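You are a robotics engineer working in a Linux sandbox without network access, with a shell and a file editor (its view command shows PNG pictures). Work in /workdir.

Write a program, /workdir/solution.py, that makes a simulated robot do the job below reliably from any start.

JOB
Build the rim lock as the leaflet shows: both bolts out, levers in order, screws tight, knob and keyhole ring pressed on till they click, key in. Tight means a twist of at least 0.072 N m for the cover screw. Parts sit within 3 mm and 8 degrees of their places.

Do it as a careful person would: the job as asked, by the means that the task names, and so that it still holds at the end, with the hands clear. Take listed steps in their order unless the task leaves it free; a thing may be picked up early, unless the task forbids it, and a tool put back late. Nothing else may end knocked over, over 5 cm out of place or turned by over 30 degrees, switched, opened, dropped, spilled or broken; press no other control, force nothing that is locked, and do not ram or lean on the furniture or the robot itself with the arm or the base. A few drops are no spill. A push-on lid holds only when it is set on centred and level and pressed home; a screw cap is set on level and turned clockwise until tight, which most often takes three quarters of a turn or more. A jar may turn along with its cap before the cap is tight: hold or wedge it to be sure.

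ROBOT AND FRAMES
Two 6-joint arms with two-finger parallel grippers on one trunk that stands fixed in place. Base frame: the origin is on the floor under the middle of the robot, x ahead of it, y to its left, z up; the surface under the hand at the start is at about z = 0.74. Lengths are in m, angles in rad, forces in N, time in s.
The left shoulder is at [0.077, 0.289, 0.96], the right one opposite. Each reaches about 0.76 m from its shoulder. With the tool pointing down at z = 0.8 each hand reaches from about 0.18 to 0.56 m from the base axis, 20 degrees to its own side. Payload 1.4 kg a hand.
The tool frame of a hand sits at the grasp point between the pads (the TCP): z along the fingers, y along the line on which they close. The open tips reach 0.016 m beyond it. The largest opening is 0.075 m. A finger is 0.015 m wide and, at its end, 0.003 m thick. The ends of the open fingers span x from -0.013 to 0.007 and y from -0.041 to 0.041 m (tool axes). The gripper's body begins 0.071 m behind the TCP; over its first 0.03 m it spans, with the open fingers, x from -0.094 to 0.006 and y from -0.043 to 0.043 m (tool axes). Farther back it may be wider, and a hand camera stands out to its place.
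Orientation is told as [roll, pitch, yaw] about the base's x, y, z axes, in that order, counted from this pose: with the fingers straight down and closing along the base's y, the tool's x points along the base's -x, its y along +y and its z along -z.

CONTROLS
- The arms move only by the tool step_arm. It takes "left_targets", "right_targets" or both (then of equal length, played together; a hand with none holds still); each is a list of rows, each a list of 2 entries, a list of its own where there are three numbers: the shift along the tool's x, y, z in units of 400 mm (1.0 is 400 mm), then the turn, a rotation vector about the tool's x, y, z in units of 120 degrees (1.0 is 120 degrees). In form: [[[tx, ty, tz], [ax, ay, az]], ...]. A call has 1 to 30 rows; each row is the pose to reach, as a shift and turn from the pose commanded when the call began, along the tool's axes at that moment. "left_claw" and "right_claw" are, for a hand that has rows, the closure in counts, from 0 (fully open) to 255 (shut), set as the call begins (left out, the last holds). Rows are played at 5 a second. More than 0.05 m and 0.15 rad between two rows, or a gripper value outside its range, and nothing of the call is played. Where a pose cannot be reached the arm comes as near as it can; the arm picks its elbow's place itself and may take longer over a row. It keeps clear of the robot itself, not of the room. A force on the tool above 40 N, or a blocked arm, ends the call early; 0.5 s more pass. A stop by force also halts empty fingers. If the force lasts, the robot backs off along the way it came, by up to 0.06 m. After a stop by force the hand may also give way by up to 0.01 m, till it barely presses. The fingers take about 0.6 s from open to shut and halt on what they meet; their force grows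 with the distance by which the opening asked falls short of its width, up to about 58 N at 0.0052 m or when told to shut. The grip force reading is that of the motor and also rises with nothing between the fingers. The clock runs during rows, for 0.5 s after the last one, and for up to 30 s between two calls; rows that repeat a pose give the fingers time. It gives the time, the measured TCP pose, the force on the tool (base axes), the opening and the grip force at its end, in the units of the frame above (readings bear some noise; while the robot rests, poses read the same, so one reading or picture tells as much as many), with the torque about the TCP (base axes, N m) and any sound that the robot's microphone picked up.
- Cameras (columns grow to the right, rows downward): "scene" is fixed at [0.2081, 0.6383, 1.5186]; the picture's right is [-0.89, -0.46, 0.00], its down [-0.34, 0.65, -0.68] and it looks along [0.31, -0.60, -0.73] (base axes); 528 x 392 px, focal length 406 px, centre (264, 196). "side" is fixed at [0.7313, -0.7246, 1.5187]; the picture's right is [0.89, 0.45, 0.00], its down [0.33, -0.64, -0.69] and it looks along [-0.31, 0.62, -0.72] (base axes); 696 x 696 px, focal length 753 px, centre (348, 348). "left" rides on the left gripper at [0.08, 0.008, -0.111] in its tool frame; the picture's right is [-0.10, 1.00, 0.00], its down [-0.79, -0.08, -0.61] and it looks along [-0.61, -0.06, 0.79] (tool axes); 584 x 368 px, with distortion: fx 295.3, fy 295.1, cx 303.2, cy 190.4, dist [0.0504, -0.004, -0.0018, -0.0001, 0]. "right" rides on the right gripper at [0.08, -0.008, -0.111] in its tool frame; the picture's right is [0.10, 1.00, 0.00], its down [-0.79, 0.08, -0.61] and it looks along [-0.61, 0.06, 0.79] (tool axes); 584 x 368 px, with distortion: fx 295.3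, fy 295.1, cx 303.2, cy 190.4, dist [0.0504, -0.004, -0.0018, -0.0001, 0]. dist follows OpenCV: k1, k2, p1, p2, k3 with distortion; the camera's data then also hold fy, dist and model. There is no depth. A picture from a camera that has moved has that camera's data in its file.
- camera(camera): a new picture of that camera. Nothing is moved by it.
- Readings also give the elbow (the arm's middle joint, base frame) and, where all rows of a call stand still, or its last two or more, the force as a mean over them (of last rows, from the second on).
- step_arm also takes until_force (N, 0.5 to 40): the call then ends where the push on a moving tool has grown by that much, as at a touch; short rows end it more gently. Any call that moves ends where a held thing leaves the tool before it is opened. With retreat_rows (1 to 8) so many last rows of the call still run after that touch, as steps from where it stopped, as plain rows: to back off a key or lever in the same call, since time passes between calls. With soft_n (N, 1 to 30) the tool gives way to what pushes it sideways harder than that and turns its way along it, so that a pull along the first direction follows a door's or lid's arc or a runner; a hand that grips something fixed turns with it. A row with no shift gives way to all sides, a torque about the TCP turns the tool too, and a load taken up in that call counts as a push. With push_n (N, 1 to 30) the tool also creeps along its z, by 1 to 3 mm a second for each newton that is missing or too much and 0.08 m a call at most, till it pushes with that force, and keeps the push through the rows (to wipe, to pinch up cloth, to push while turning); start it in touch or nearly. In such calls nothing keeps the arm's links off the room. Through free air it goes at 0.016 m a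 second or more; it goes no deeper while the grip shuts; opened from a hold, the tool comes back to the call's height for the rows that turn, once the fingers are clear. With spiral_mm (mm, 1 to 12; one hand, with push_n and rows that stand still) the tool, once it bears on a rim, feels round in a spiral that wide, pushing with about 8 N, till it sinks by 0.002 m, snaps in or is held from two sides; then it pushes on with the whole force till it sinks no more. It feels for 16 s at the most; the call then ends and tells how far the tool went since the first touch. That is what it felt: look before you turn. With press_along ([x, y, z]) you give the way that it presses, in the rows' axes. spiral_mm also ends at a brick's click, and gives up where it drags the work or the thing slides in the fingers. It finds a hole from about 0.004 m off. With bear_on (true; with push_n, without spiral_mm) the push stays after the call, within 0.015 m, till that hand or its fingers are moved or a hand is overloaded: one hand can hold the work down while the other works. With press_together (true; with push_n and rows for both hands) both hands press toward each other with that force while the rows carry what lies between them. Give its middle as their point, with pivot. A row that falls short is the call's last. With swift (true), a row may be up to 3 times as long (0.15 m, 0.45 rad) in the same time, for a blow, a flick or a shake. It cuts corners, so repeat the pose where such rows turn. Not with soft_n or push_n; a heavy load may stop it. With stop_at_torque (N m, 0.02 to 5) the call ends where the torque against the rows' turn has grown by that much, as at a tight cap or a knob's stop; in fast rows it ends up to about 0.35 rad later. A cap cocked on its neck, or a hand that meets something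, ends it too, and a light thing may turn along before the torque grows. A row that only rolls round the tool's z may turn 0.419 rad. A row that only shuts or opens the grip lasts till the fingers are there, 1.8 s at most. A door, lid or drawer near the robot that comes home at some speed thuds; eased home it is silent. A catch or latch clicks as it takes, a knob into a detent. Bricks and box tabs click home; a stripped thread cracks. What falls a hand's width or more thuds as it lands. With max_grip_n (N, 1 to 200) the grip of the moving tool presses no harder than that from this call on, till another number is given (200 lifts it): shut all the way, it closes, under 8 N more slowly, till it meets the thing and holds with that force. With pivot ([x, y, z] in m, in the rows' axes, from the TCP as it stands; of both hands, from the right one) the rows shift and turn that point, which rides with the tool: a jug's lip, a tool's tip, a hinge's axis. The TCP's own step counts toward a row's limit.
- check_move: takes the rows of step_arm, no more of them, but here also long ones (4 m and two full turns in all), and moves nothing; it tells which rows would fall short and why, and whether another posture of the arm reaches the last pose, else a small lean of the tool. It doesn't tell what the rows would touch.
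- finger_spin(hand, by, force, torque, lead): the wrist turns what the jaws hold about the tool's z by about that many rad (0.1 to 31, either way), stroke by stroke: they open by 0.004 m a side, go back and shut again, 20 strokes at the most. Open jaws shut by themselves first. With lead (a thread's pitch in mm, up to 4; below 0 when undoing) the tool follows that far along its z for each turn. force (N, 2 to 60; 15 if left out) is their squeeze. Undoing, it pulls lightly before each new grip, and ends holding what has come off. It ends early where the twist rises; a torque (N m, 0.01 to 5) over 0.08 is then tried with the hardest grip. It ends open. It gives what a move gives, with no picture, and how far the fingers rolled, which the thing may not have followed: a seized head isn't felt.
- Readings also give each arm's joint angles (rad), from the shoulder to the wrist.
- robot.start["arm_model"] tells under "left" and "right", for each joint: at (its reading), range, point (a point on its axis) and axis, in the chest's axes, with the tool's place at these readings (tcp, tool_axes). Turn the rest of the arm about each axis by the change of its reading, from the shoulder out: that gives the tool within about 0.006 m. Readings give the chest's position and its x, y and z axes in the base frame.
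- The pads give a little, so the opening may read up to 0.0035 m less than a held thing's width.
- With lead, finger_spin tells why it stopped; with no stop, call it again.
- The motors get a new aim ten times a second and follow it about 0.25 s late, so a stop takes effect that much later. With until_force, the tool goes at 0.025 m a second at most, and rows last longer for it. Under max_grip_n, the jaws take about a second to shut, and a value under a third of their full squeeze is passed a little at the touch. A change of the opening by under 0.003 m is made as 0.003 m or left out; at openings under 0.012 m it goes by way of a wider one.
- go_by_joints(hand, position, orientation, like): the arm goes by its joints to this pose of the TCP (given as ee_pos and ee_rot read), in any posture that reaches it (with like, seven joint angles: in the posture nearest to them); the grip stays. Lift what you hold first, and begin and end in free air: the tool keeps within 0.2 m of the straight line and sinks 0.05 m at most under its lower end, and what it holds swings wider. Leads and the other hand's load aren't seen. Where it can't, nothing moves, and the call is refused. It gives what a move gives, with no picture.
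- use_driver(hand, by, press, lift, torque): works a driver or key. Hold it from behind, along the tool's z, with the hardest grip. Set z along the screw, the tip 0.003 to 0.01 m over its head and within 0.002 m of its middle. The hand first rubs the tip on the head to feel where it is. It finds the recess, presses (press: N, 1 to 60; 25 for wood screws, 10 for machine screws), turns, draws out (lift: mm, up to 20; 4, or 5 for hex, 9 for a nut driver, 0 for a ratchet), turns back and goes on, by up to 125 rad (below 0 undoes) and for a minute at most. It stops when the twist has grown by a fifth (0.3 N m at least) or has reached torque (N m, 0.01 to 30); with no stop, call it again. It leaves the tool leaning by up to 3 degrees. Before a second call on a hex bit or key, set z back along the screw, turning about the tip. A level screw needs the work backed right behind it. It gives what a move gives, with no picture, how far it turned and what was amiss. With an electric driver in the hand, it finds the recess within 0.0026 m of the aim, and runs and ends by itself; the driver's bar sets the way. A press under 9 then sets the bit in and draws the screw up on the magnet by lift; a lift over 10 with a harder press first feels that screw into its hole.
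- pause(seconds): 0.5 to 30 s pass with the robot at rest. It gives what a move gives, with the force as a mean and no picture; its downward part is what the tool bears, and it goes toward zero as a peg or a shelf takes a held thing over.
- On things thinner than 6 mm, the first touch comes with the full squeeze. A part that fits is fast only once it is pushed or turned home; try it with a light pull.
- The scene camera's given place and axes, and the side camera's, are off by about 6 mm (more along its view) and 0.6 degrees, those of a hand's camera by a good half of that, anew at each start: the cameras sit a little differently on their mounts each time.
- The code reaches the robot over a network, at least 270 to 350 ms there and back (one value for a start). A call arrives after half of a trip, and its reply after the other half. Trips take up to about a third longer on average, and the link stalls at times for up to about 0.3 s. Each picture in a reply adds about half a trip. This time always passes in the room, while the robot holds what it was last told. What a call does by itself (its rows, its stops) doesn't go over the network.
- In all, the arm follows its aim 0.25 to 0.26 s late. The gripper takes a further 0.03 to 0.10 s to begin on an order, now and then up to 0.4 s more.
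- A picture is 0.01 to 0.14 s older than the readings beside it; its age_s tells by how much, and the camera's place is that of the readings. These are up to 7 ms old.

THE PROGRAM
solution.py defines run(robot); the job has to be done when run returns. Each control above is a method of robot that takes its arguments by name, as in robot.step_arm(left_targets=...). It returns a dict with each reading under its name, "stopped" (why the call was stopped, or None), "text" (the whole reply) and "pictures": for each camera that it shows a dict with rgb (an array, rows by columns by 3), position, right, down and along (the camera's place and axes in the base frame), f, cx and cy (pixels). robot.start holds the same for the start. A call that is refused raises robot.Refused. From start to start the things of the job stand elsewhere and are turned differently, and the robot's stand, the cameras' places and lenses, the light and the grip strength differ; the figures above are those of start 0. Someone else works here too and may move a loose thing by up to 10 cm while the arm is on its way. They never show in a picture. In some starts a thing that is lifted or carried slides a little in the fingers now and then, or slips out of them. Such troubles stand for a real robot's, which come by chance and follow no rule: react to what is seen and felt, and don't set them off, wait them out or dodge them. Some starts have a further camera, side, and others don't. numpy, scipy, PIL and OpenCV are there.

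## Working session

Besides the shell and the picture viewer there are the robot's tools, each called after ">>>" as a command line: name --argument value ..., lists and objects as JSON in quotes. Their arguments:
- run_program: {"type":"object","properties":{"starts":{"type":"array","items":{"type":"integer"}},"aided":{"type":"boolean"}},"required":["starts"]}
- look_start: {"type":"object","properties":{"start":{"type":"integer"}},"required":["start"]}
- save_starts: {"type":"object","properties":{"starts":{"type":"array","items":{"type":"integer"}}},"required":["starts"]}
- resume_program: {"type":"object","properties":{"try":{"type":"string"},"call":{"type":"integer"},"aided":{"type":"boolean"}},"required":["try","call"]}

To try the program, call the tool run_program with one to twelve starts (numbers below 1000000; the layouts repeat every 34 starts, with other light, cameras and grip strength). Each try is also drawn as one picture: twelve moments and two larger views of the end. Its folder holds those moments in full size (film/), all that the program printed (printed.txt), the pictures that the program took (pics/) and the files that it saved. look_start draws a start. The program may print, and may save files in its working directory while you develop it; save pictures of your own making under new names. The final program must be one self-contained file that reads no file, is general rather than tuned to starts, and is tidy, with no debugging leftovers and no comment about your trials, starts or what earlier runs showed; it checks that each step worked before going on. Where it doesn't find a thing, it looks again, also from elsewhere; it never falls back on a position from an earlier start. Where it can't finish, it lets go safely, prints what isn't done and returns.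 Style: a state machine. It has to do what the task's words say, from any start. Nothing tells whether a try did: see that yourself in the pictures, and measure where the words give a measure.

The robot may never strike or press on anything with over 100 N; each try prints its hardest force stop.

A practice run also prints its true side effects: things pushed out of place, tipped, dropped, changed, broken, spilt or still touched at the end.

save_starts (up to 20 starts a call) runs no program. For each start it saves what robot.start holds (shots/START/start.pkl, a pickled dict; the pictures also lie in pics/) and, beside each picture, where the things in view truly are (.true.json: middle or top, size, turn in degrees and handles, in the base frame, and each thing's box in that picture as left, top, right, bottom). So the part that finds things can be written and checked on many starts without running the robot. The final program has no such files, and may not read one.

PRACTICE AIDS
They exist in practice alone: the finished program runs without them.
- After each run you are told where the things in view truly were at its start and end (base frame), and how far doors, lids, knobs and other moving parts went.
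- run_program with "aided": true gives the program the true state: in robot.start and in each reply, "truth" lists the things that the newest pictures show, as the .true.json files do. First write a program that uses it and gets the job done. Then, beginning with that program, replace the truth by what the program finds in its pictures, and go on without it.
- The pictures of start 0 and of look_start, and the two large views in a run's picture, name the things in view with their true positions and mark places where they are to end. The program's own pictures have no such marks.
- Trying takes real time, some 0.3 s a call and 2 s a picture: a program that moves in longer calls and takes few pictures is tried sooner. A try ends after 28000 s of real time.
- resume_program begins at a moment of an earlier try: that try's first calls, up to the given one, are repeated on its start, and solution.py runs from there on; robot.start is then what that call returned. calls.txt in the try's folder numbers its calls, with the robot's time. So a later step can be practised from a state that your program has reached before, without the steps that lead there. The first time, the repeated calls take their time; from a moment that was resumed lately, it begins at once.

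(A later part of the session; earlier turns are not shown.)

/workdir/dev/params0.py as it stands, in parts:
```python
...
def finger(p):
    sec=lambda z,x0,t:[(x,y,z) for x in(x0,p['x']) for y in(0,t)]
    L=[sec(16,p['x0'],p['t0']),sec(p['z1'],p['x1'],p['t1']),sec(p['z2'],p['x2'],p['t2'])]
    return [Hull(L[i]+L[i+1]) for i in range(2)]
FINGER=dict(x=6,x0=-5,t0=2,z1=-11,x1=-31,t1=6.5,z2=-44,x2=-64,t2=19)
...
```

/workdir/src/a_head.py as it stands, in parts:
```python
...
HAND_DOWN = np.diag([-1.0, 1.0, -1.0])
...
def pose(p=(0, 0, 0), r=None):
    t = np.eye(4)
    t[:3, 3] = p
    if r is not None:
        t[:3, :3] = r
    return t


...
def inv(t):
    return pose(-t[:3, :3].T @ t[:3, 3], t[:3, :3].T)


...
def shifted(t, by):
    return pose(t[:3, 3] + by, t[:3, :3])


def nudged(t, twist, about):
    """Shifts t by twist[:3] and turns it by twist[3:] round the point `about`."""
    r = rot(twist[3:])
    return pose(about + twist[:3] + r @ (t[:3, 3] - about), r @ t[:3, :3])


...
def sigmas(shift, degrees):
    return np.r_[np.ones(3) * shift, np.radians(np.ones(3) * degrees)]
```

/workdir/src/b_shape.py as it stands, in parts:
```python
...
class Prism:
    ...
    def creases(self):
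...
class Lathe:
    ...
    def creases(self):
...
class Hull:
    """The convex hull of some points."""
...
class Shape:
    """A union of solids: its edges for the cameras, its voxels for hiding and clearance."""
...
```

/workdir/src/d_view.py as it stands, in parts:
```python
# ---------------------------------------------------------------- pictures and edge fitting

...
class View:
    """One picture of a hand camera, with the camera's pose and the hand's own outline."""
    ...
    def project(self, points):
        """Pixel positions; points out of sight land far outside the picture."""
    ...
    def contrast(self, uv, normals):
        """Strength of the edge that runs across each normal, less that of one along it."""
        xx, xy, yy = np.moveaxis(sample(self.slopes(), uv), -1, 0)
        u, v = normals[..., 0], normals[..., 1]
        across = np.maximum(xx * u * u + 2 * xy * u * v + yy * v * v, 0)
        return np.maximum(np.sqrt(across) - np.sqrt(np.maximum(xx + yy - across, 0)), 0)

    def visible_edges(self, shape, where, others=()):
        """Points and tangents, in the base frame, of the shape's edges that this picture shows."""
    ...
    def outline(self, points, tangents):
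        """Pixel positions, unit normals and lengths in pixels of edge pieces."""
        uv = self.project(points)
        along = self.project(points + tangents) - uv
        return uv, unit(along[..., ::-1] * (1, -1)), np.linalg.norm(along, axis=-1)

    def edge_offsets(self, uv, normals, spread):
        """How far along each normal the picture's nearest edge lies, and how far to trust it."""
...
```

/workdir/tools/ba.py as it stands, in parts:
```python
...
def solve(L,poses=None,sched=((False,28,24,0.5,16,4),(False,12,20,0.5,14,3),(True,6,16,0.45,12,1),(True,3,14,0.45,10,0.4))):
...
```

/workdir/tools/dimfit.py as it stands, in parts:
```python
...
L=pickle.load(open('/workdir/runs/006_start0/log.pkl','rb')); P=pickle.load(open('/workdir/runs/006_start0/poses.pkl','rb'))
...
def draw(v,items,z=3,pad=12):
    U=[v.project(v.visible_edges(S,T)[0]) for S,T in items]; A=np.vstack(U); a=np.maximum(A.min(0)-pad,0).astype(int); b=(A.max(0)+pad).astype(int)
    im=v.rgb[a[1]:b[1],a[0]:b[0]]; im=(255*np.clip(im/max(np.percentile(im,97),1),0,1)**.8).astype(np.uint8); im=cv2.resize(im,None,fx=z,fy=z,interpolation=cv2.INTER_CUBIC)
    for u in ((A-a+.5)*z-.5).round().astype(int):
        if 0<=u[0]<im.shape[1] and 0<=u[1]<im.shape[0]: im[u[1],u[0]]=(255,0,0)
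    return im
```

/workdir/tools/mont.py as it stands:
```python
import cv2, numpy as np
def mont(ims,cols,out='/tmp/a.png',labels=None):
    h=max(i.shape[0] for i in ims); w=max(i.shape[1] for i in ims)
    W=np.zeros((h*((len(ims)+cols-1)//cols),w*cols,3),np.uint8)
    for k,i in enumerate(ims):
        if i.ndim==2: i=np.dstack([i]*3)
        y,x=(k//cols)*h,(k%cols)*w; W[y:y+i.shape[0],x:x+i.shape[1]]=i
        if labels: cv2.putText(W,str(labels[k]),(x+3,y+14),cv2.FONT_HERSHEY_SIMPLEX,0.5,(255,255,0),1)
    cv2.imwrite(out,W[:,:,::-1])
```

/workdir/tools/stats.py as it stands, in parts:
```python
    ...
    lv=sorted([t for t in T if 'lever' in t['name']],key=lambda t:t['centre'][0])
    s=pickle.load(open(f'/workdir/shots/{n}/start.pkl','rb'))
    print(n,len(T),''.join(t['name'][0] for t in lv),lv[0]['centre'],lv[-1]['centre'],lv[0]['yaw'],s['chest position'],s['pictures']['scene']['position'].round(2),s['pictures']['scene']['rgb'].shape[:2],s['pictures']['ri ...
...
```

```bash
cd /workdir; cat > /tmp/t.py <<'E'
import sys; sys.path.insert(0,"/workdir/tools")
from dimfit import *
def cam(p):
    R=Rotation.from_matrix(np.array([p['right'],p['down'],p['along']]).T).as_matrix(); return pose(np.array(p['position'])*1000,R)
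ims=[]
S=Shape(*finger(FINGER))
for i in (25,28,30,47):
    l=L[i]; M=inv(pose(l['p']*1000,l['R']))@cam(l['pic']); v=View(l['pic'],M); print(M.round(3)[:3].ravel(),l['op'])
    o=l['op']*500; F2=Shape(*[Hull(h.hull.points*(1,-1,1)) for h in finger(FINGER)])
    ims.append(draw(v,[(S,pose((0,o,0))),(F2,pose((0,-o,0)))],3))
mont(ims,2)
E
python /tmp/t.py
```

```text
[ 9.80000e-02 -7.88000e-01 -6.08000e-01  8.01020e+01  9.95000e-01
  7.60000e-02  6.10000e-02 -7.99400e+00 -1.00000e-03 -6.11000e-01
  7.92000e-01 -1.10621e+02] 0.075
[ 9.70000e-02 -7.88000e-01 -6.08000e-01  8.01170e+01  9.95000e-01
  7.60000e-02  6.00000e-02 -7.93200e+00 -1.00000e-03 -6.11000e-01
  7.91000e-01 -1.10621e+02] 0.022
[ 9.70000e-02 -7.88000e-01 -6.08000e-01  8.01170e+01  9.95000e-01
  7.70000e-02  6.00000e-02 -7.83200e+00 -1.00000e-03 -6.11000e-01
  7.91000e-01 -1.10621e+02] 0.0
[-9.80000e-02 -7.88000e-01 -6.07000e-01  8.05680e+01  9.95000e-01
 -7.90000e-02 -5.80000e-02  8.65700e+00 -3.00000e-03 -6.10000e-01
  7.92000e-01 -1.10475e+02] 0.075
```

View /tmp/a.png

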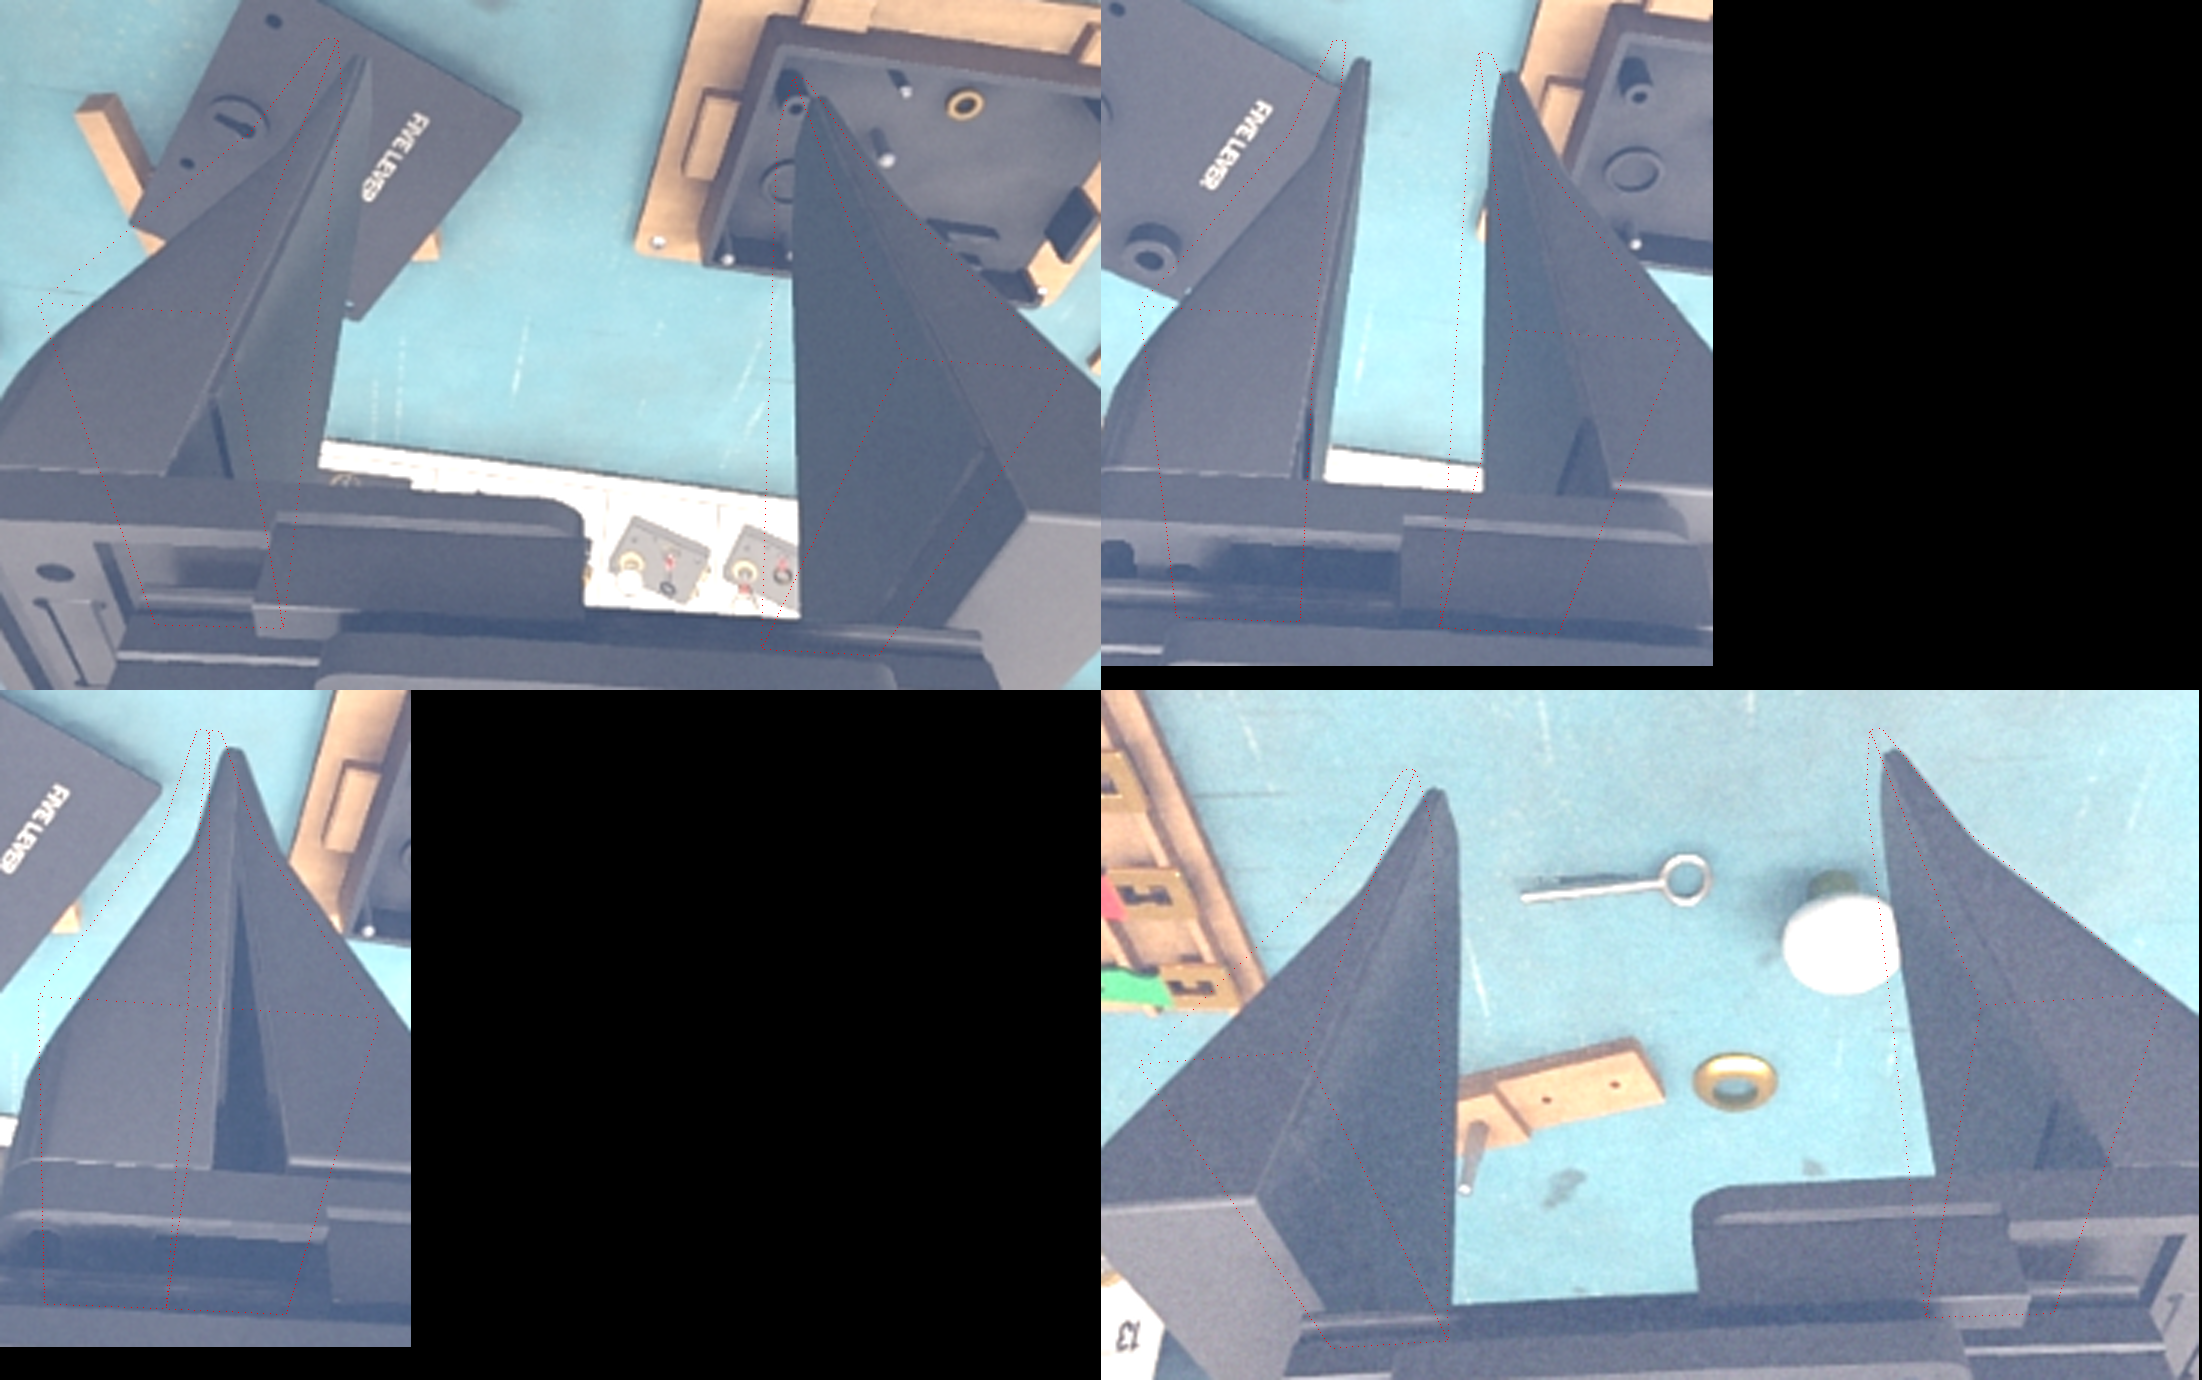

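```bash
cd /workdir; ls start0/pics; cat start0/pics/000_side.json | head -c 600; echo; python - <<'E'
import sys; sys.path.insert(0,'tools')
import cv2,numpy as np,json
from mont import mont
ims=[]
for n in range(34):
    im=cv2.imread(f'shots/{n}/pics/000_side.png')[:,:,::-1]
    f=im.astype(float); g=f.min(2); m=((g>0.62*np.percentile(g,99.5))&(f.max(2)-g<30)).astype(np.uint8); m[:250]=0; m[:,:380]=0
    m=cv2.morphologyEx(m,cv2.MORPH_CLOSE,np.ones((15,15),np.uint8)); k,lab,st,_=cv2.connectedComponentsWithStats(m); i=1+st[1:,4].argmax(); x,y,w,h,a=st[i]
    if a>25000 and len(ims)<8: ims.append(cv2.resize(im[y:y+h,x:x+w],None,fx=2,fy=2,interpolation=cv2.INTER_CUBIC)); print(n,end=' ')
mont(ims,4)
E
```

```text
000_left.json
000_left.png
000_right.json
000_right.png
000_scene.json
000_scene.png
000_side.json
000_side.png
{"position": [0.7313, -0.7246, 1.5187], "right": [0.8916, 0.4528, 0.0], "down": [0.3265, -0.6429, -0.6929], "along": [-0.3137, 0.6178, -0.721], "f": 753.0, "cx": 348.0, "cy": 348.0, "age_s": 0.052}
0 3 4 12 13 15 18 28 
```

View /tmp/a.png

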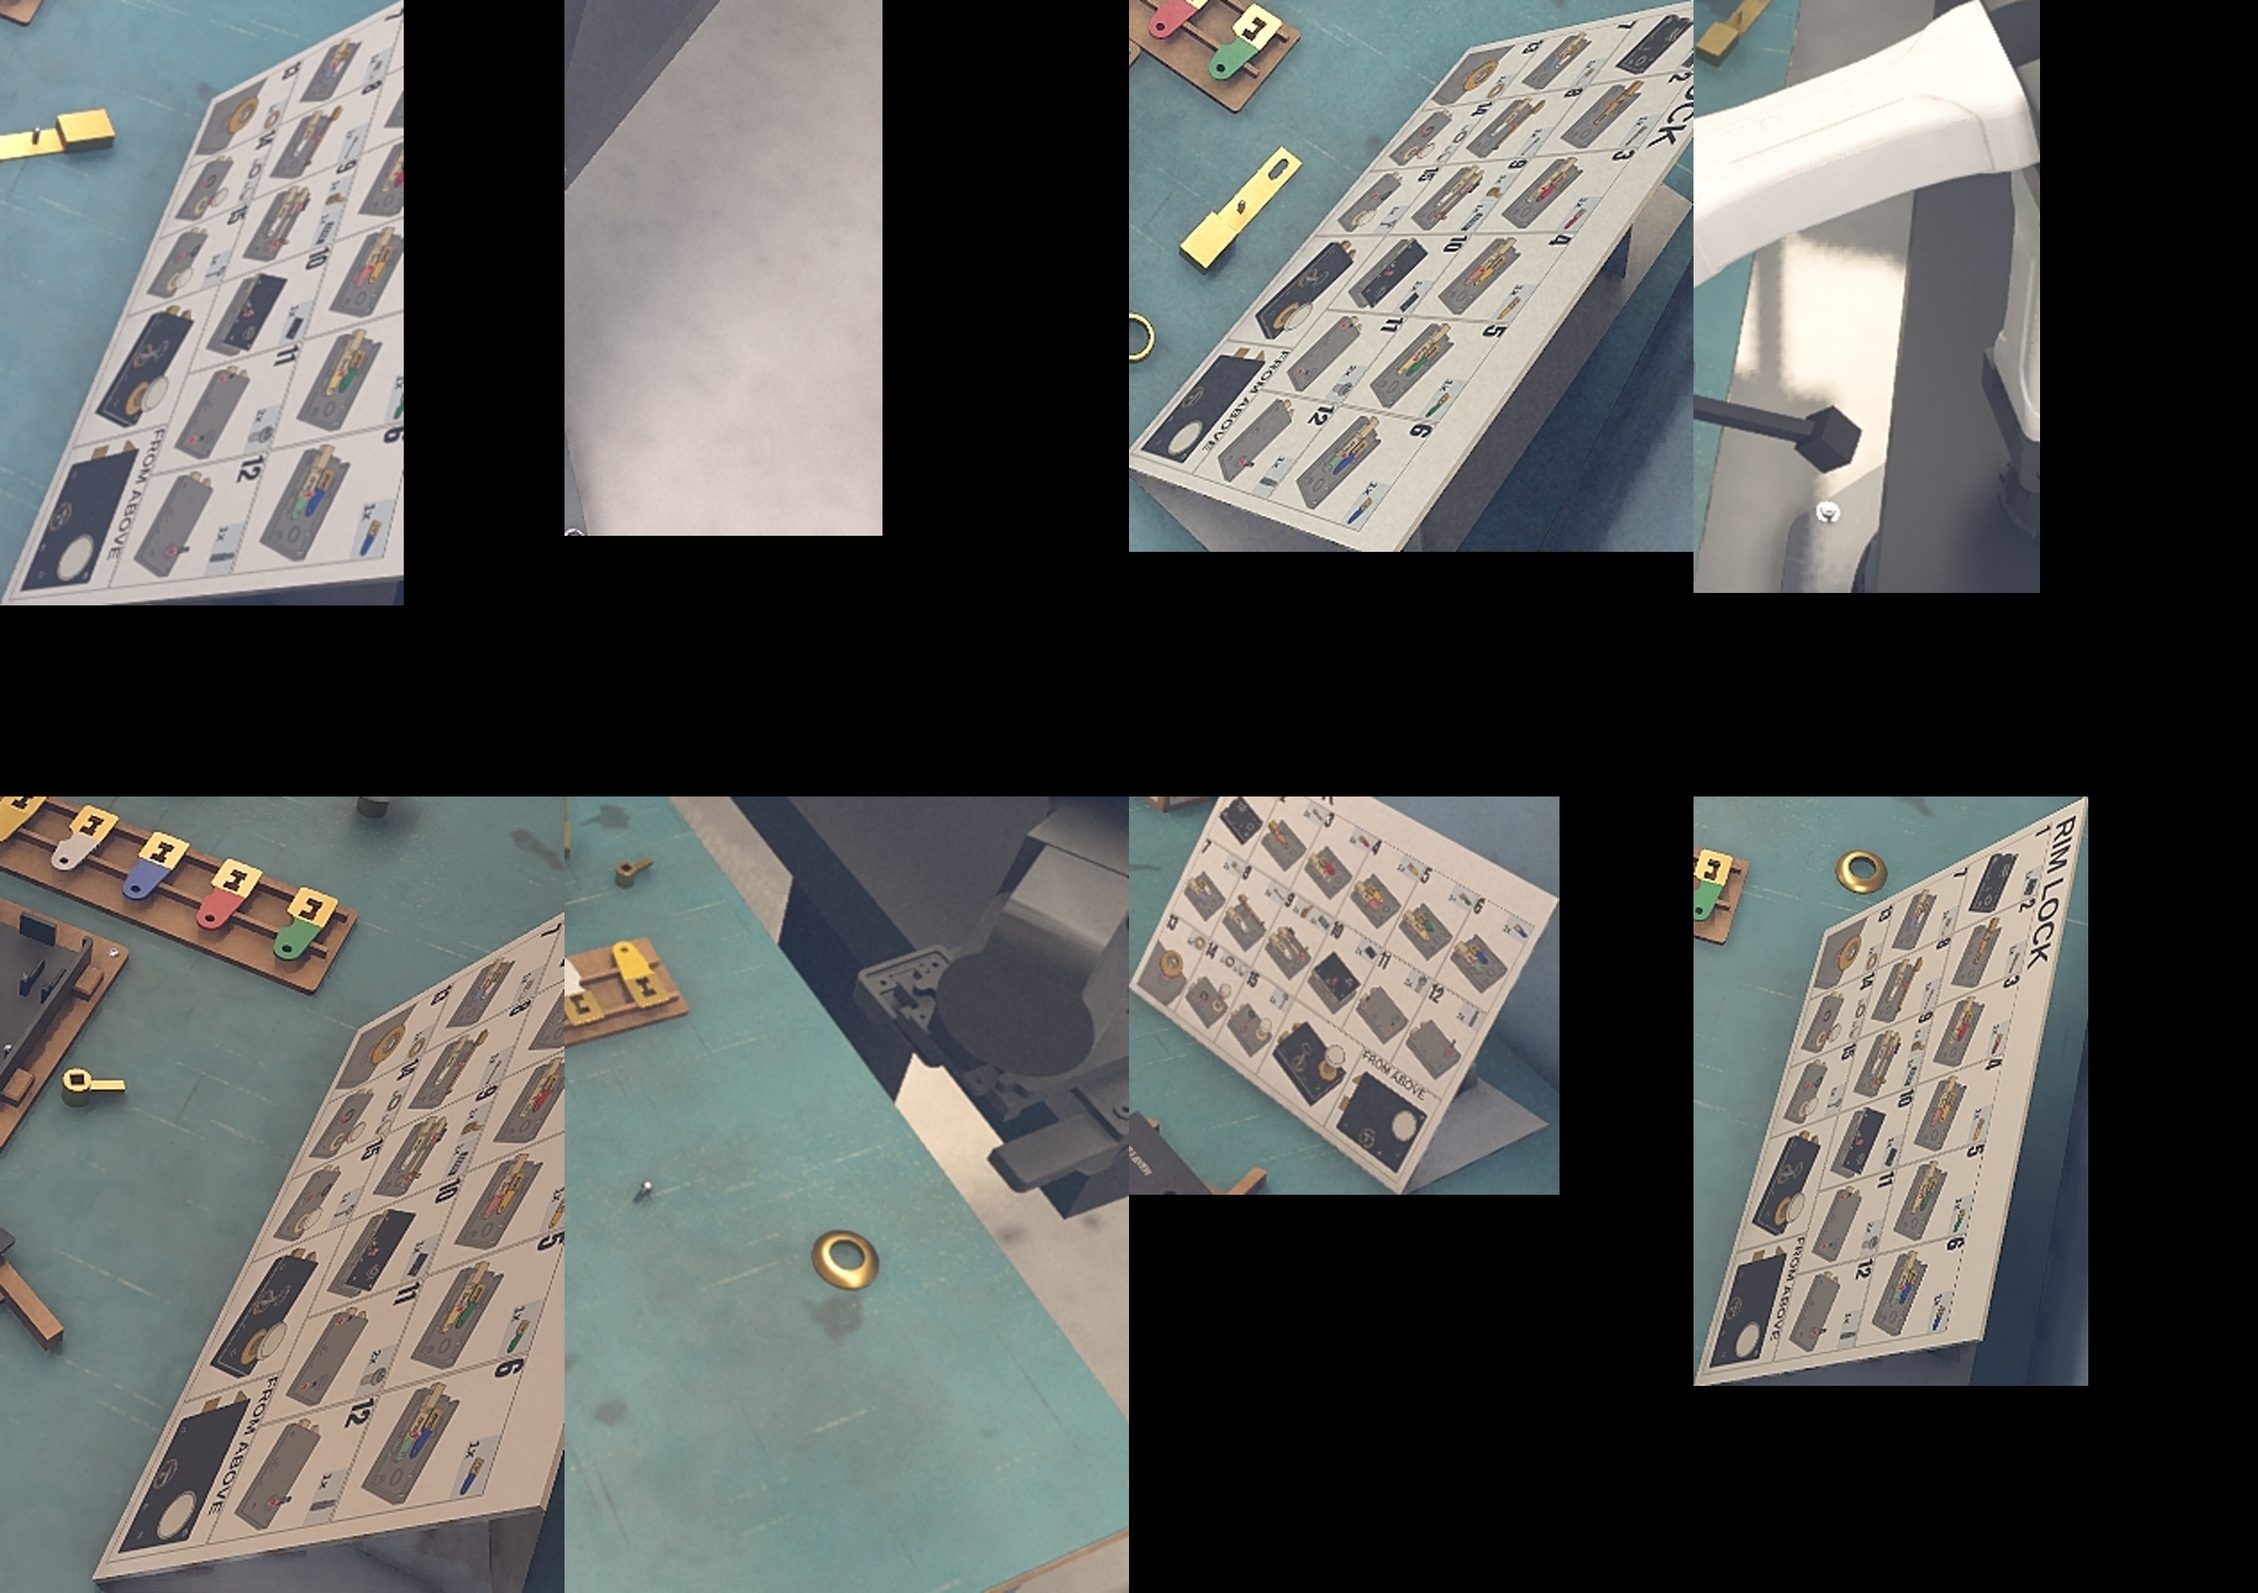

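View /workdir/start0/pics/000_side.png

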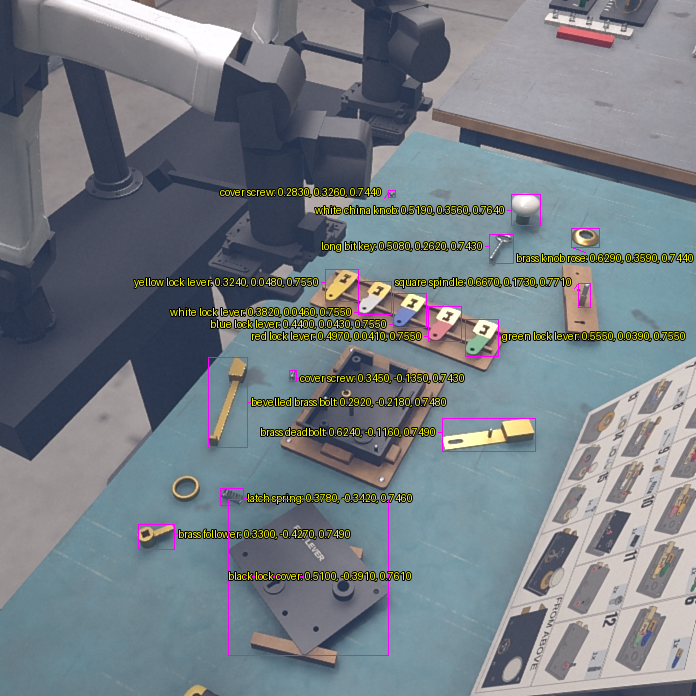

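```bash
cd /workdir; cat > /tmp/t.py <<'E'
import sys; sys.path.insert(0,"/workdir/tools")
from dimfit import *
from scipy.spatial import cKDTree
np.set_printoptions(precision=2,suppress=True,linewidth=200)
def cam(p):
    R=Rotation.from_matrix(np.array([p['right'],p['down'],p['along']]).T).as_matrix(); return pose(np.array(p['position'])*1000,R)
def fing(p,s):
    sec=lambda z,x0,x1,y0,t:[(x,s*y,z) for x in(x0,x1) for y in(y0,t)]
    Ls=[sec(16,p['x0'],p['xa'],0,p['t0']),sec(p['z1'],p['x1'],p['x'],0,p['t1']),sec(-50,p['x2'],p['x'],p['y2'],p['t2'])]
    return [Hull(Ls[i]+Ls[i+1]) for i in range(2)]
p=dict(x=6,xa=6,x0=-5,t0=2,z1=-8,x1=-28,t1=6,x2=-70,t2=22,y2=1)
G=[]
for side,idx in(('right',range(25,31)),('left',range(47,53))):
    G.append([(View(L[i]['pic'],inv(pose(L[i]['p']*1000,L[i]['R']))@cam(L[i]['pic'])),L[i]['op']*500) for i in idx])
for n in range(1,34):
    s=pickle.load(open(f'/workdir/shots/{n}/start.pkl','rb'))
    for side in('right','left'):
        T=pose(np.array(s[side+'_ee_pos'])*1000,Rotation.from_euler('xyz',s[side+'_ee_rot']).as_matrix()@HAND_DOWN)
        G.append([(View(s['pictures'][side],inv(T)@cam(s['pictures'][side])),s[side+'_opening']*500)])
S={s:Shape(*fing(p,s)) for s in(1,-1)}
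x=np.zeros((len(G),6))
def edges(v,o):
    P_=[];T_=[];s_=[]
    for s in(1,-1):
        a,t=v.visible_edges(S[s],pose((0,s*o,0)),[(S[-s],pose((0,-s*o,0)))]); k=a[:,2]>-38; P_.append(a[k]);T_.append(t[k]);s_+=[s]*k.sum()
    return np.vstack(P_),np.vstack(T_),np.array(s_)
for g,vs in enumerate(G):
    v,o=vs[0]; pts,tan,_=edges(v,o); k=pts[:,2]>-15; uv,nr,ln=v.outline(pts[k],tan[k]); D=np.stack(np.meshgrid(np.arange(-22,23.),np.arange(-22,23.)),-1).reshape(-1,2)
    c=v.contrast(uv+D[:,None],nr); d=D[((c/(c+6))*ln).sum(1).argmax()]; sh=-v.camera[:3,:2]@d*140/295; x[g,:3]=sh
    for v,o in vs: v.camera=shifted(v.camera,sh)
keys=list(p); n=len(keys); px=np.zeros(n)
for it,sp in enumerate((3,2,1.5,1,1,1,.7,.7,.7,.7)):
    S={s:Shape(*fing(p,s)) for s in(1,-1)}; cr=lambda S_: np.array([r for s in S_ for r in s.creases()])[:,:6]
    dense=[cr(fing({**p,k:p[k]+.05},1)) for k in keys]; trees=[cKDTree(d*[1,1,1,0,0,0]) for d in dense]
    sig=np.r_[[2.]*n,np.tile(sigmas(3.5,.35),len(G))]; xx=np.r_[px,x.ravel()]; H=np.diag(sig**-2.); b=-xx/sig**2
    for g,vs in enumerate(G):
        for v,o in vs:
            pts,tan,sg=edges(v,o); uv,nr,ln=v.outline(pts,tan); r,w=v.edge_offsets(uv,nr,sp); w=w*np.minimum(ln,1.5)/1.5/1.5
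            D=np.stack([((v.project(pts+a*.01)-uv)*nr).sum(1)/.01 for a in np.eye(3)],1); J=np.zeros((len(r),len(xx)))
            J[:,n+6*g:n+6*g+6]=-np.c_[D,np.cross(pts-v.eye,D)]; m=np.c_[sg*0+1,sg,sg*0+1]; loc=pts*m-(0,o,0); lt=tan*m
            for k in range(n):
                dd=dense[k][trees[k].query(np.c_[loc,0*loc])[1],:3]-loc; dd-=lt*(dd*lt).sum(1)[:,None]; dd[np.linalg.norm(dd,axis=1)>.15]=0; J[:,k]=(dd*m*D).sum(1)/.05*(it>1)
            H+=(J.T*w)@J; b+=J.T@(w*r)
    d=np.linalg.solve(H,b); px+=d[:n]; x+=d[n:].reshape(-1,6)
    for k,e in zip(keys,d): p[k]+=e
    for g,vs in enumerate(G):
        for v,o in vs: v.camera=nudged(v.camera,d[n+6*g:n+6*g+6],v.eye)
print({k:round(float(v),2) for k,v in p.items()}); x[:,3:]*=57.3; print(x[:14]); print(x.mean(0),x.std(0))
mont([draw(G[g][i][0],[(S[s],pose((0,s*G[g][i][1],0))) for s in(1,-1)],3)[:450] for g,i in((0,0),(0,3),(1,4),(1,1),(5,0),(8,0))],2)
E
time python /tmp/t.py
```

```text
{'x': 6.29, 'xa': 5.13, 'x0': -6.8, 't0': 2.78, 'z1': -11.64, 'x1': -27.14, 't1': 6.67, 'x2': -63.45, 't2': 22.47, 'y2': 2.99}
[[ 3.5  -3.2  -1.53  0.59 -0.13 -0.06]
 [ 4.41 -3.32 -2.34  0.02  0.14 -0.09]
 [-1.24  1.55  0.64 -0.22  0.06  0.13]
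 [ 0.64  0.45 -1.16  0.   -0.06 -0.07]
 [ 0.72 -2.21 -4.73  0.26 -0.04 -0.2 ]
 [-1.4   2.08 -5.4  -0.2   0.12  0.  ]
 [ 4.46 -0.79 -0.22 -0.16  0.01 -0.14]
 [ 0.57  1.12 -0.54  0.19  0.01 -0.07]
 [-5.85  1.3  -1.14  0.02  0.15 -0.21]
 [-1.76 -1.41  2.62 -0.13  0.03 -0.03]
 [-1.93 -0.81  2.6   0.34 -0.1  -0.34]
 [-4.02 -0.91 -3.95  0.01 -0.35  0.11]
 [ 1.11 -2.54  3.62 -0.03  0.28 -0.08]
 [ 0.42  1.16  4.37  0.09  0.22 -0.06]]
[-0.23 -0.27 -0.65  0.02 -0.04 -0.06] [2.68 1.98 3.04 0.17 0.16 0.16]
real	0m8.641s
user	0m13.492s
sys	0m0.473s
```

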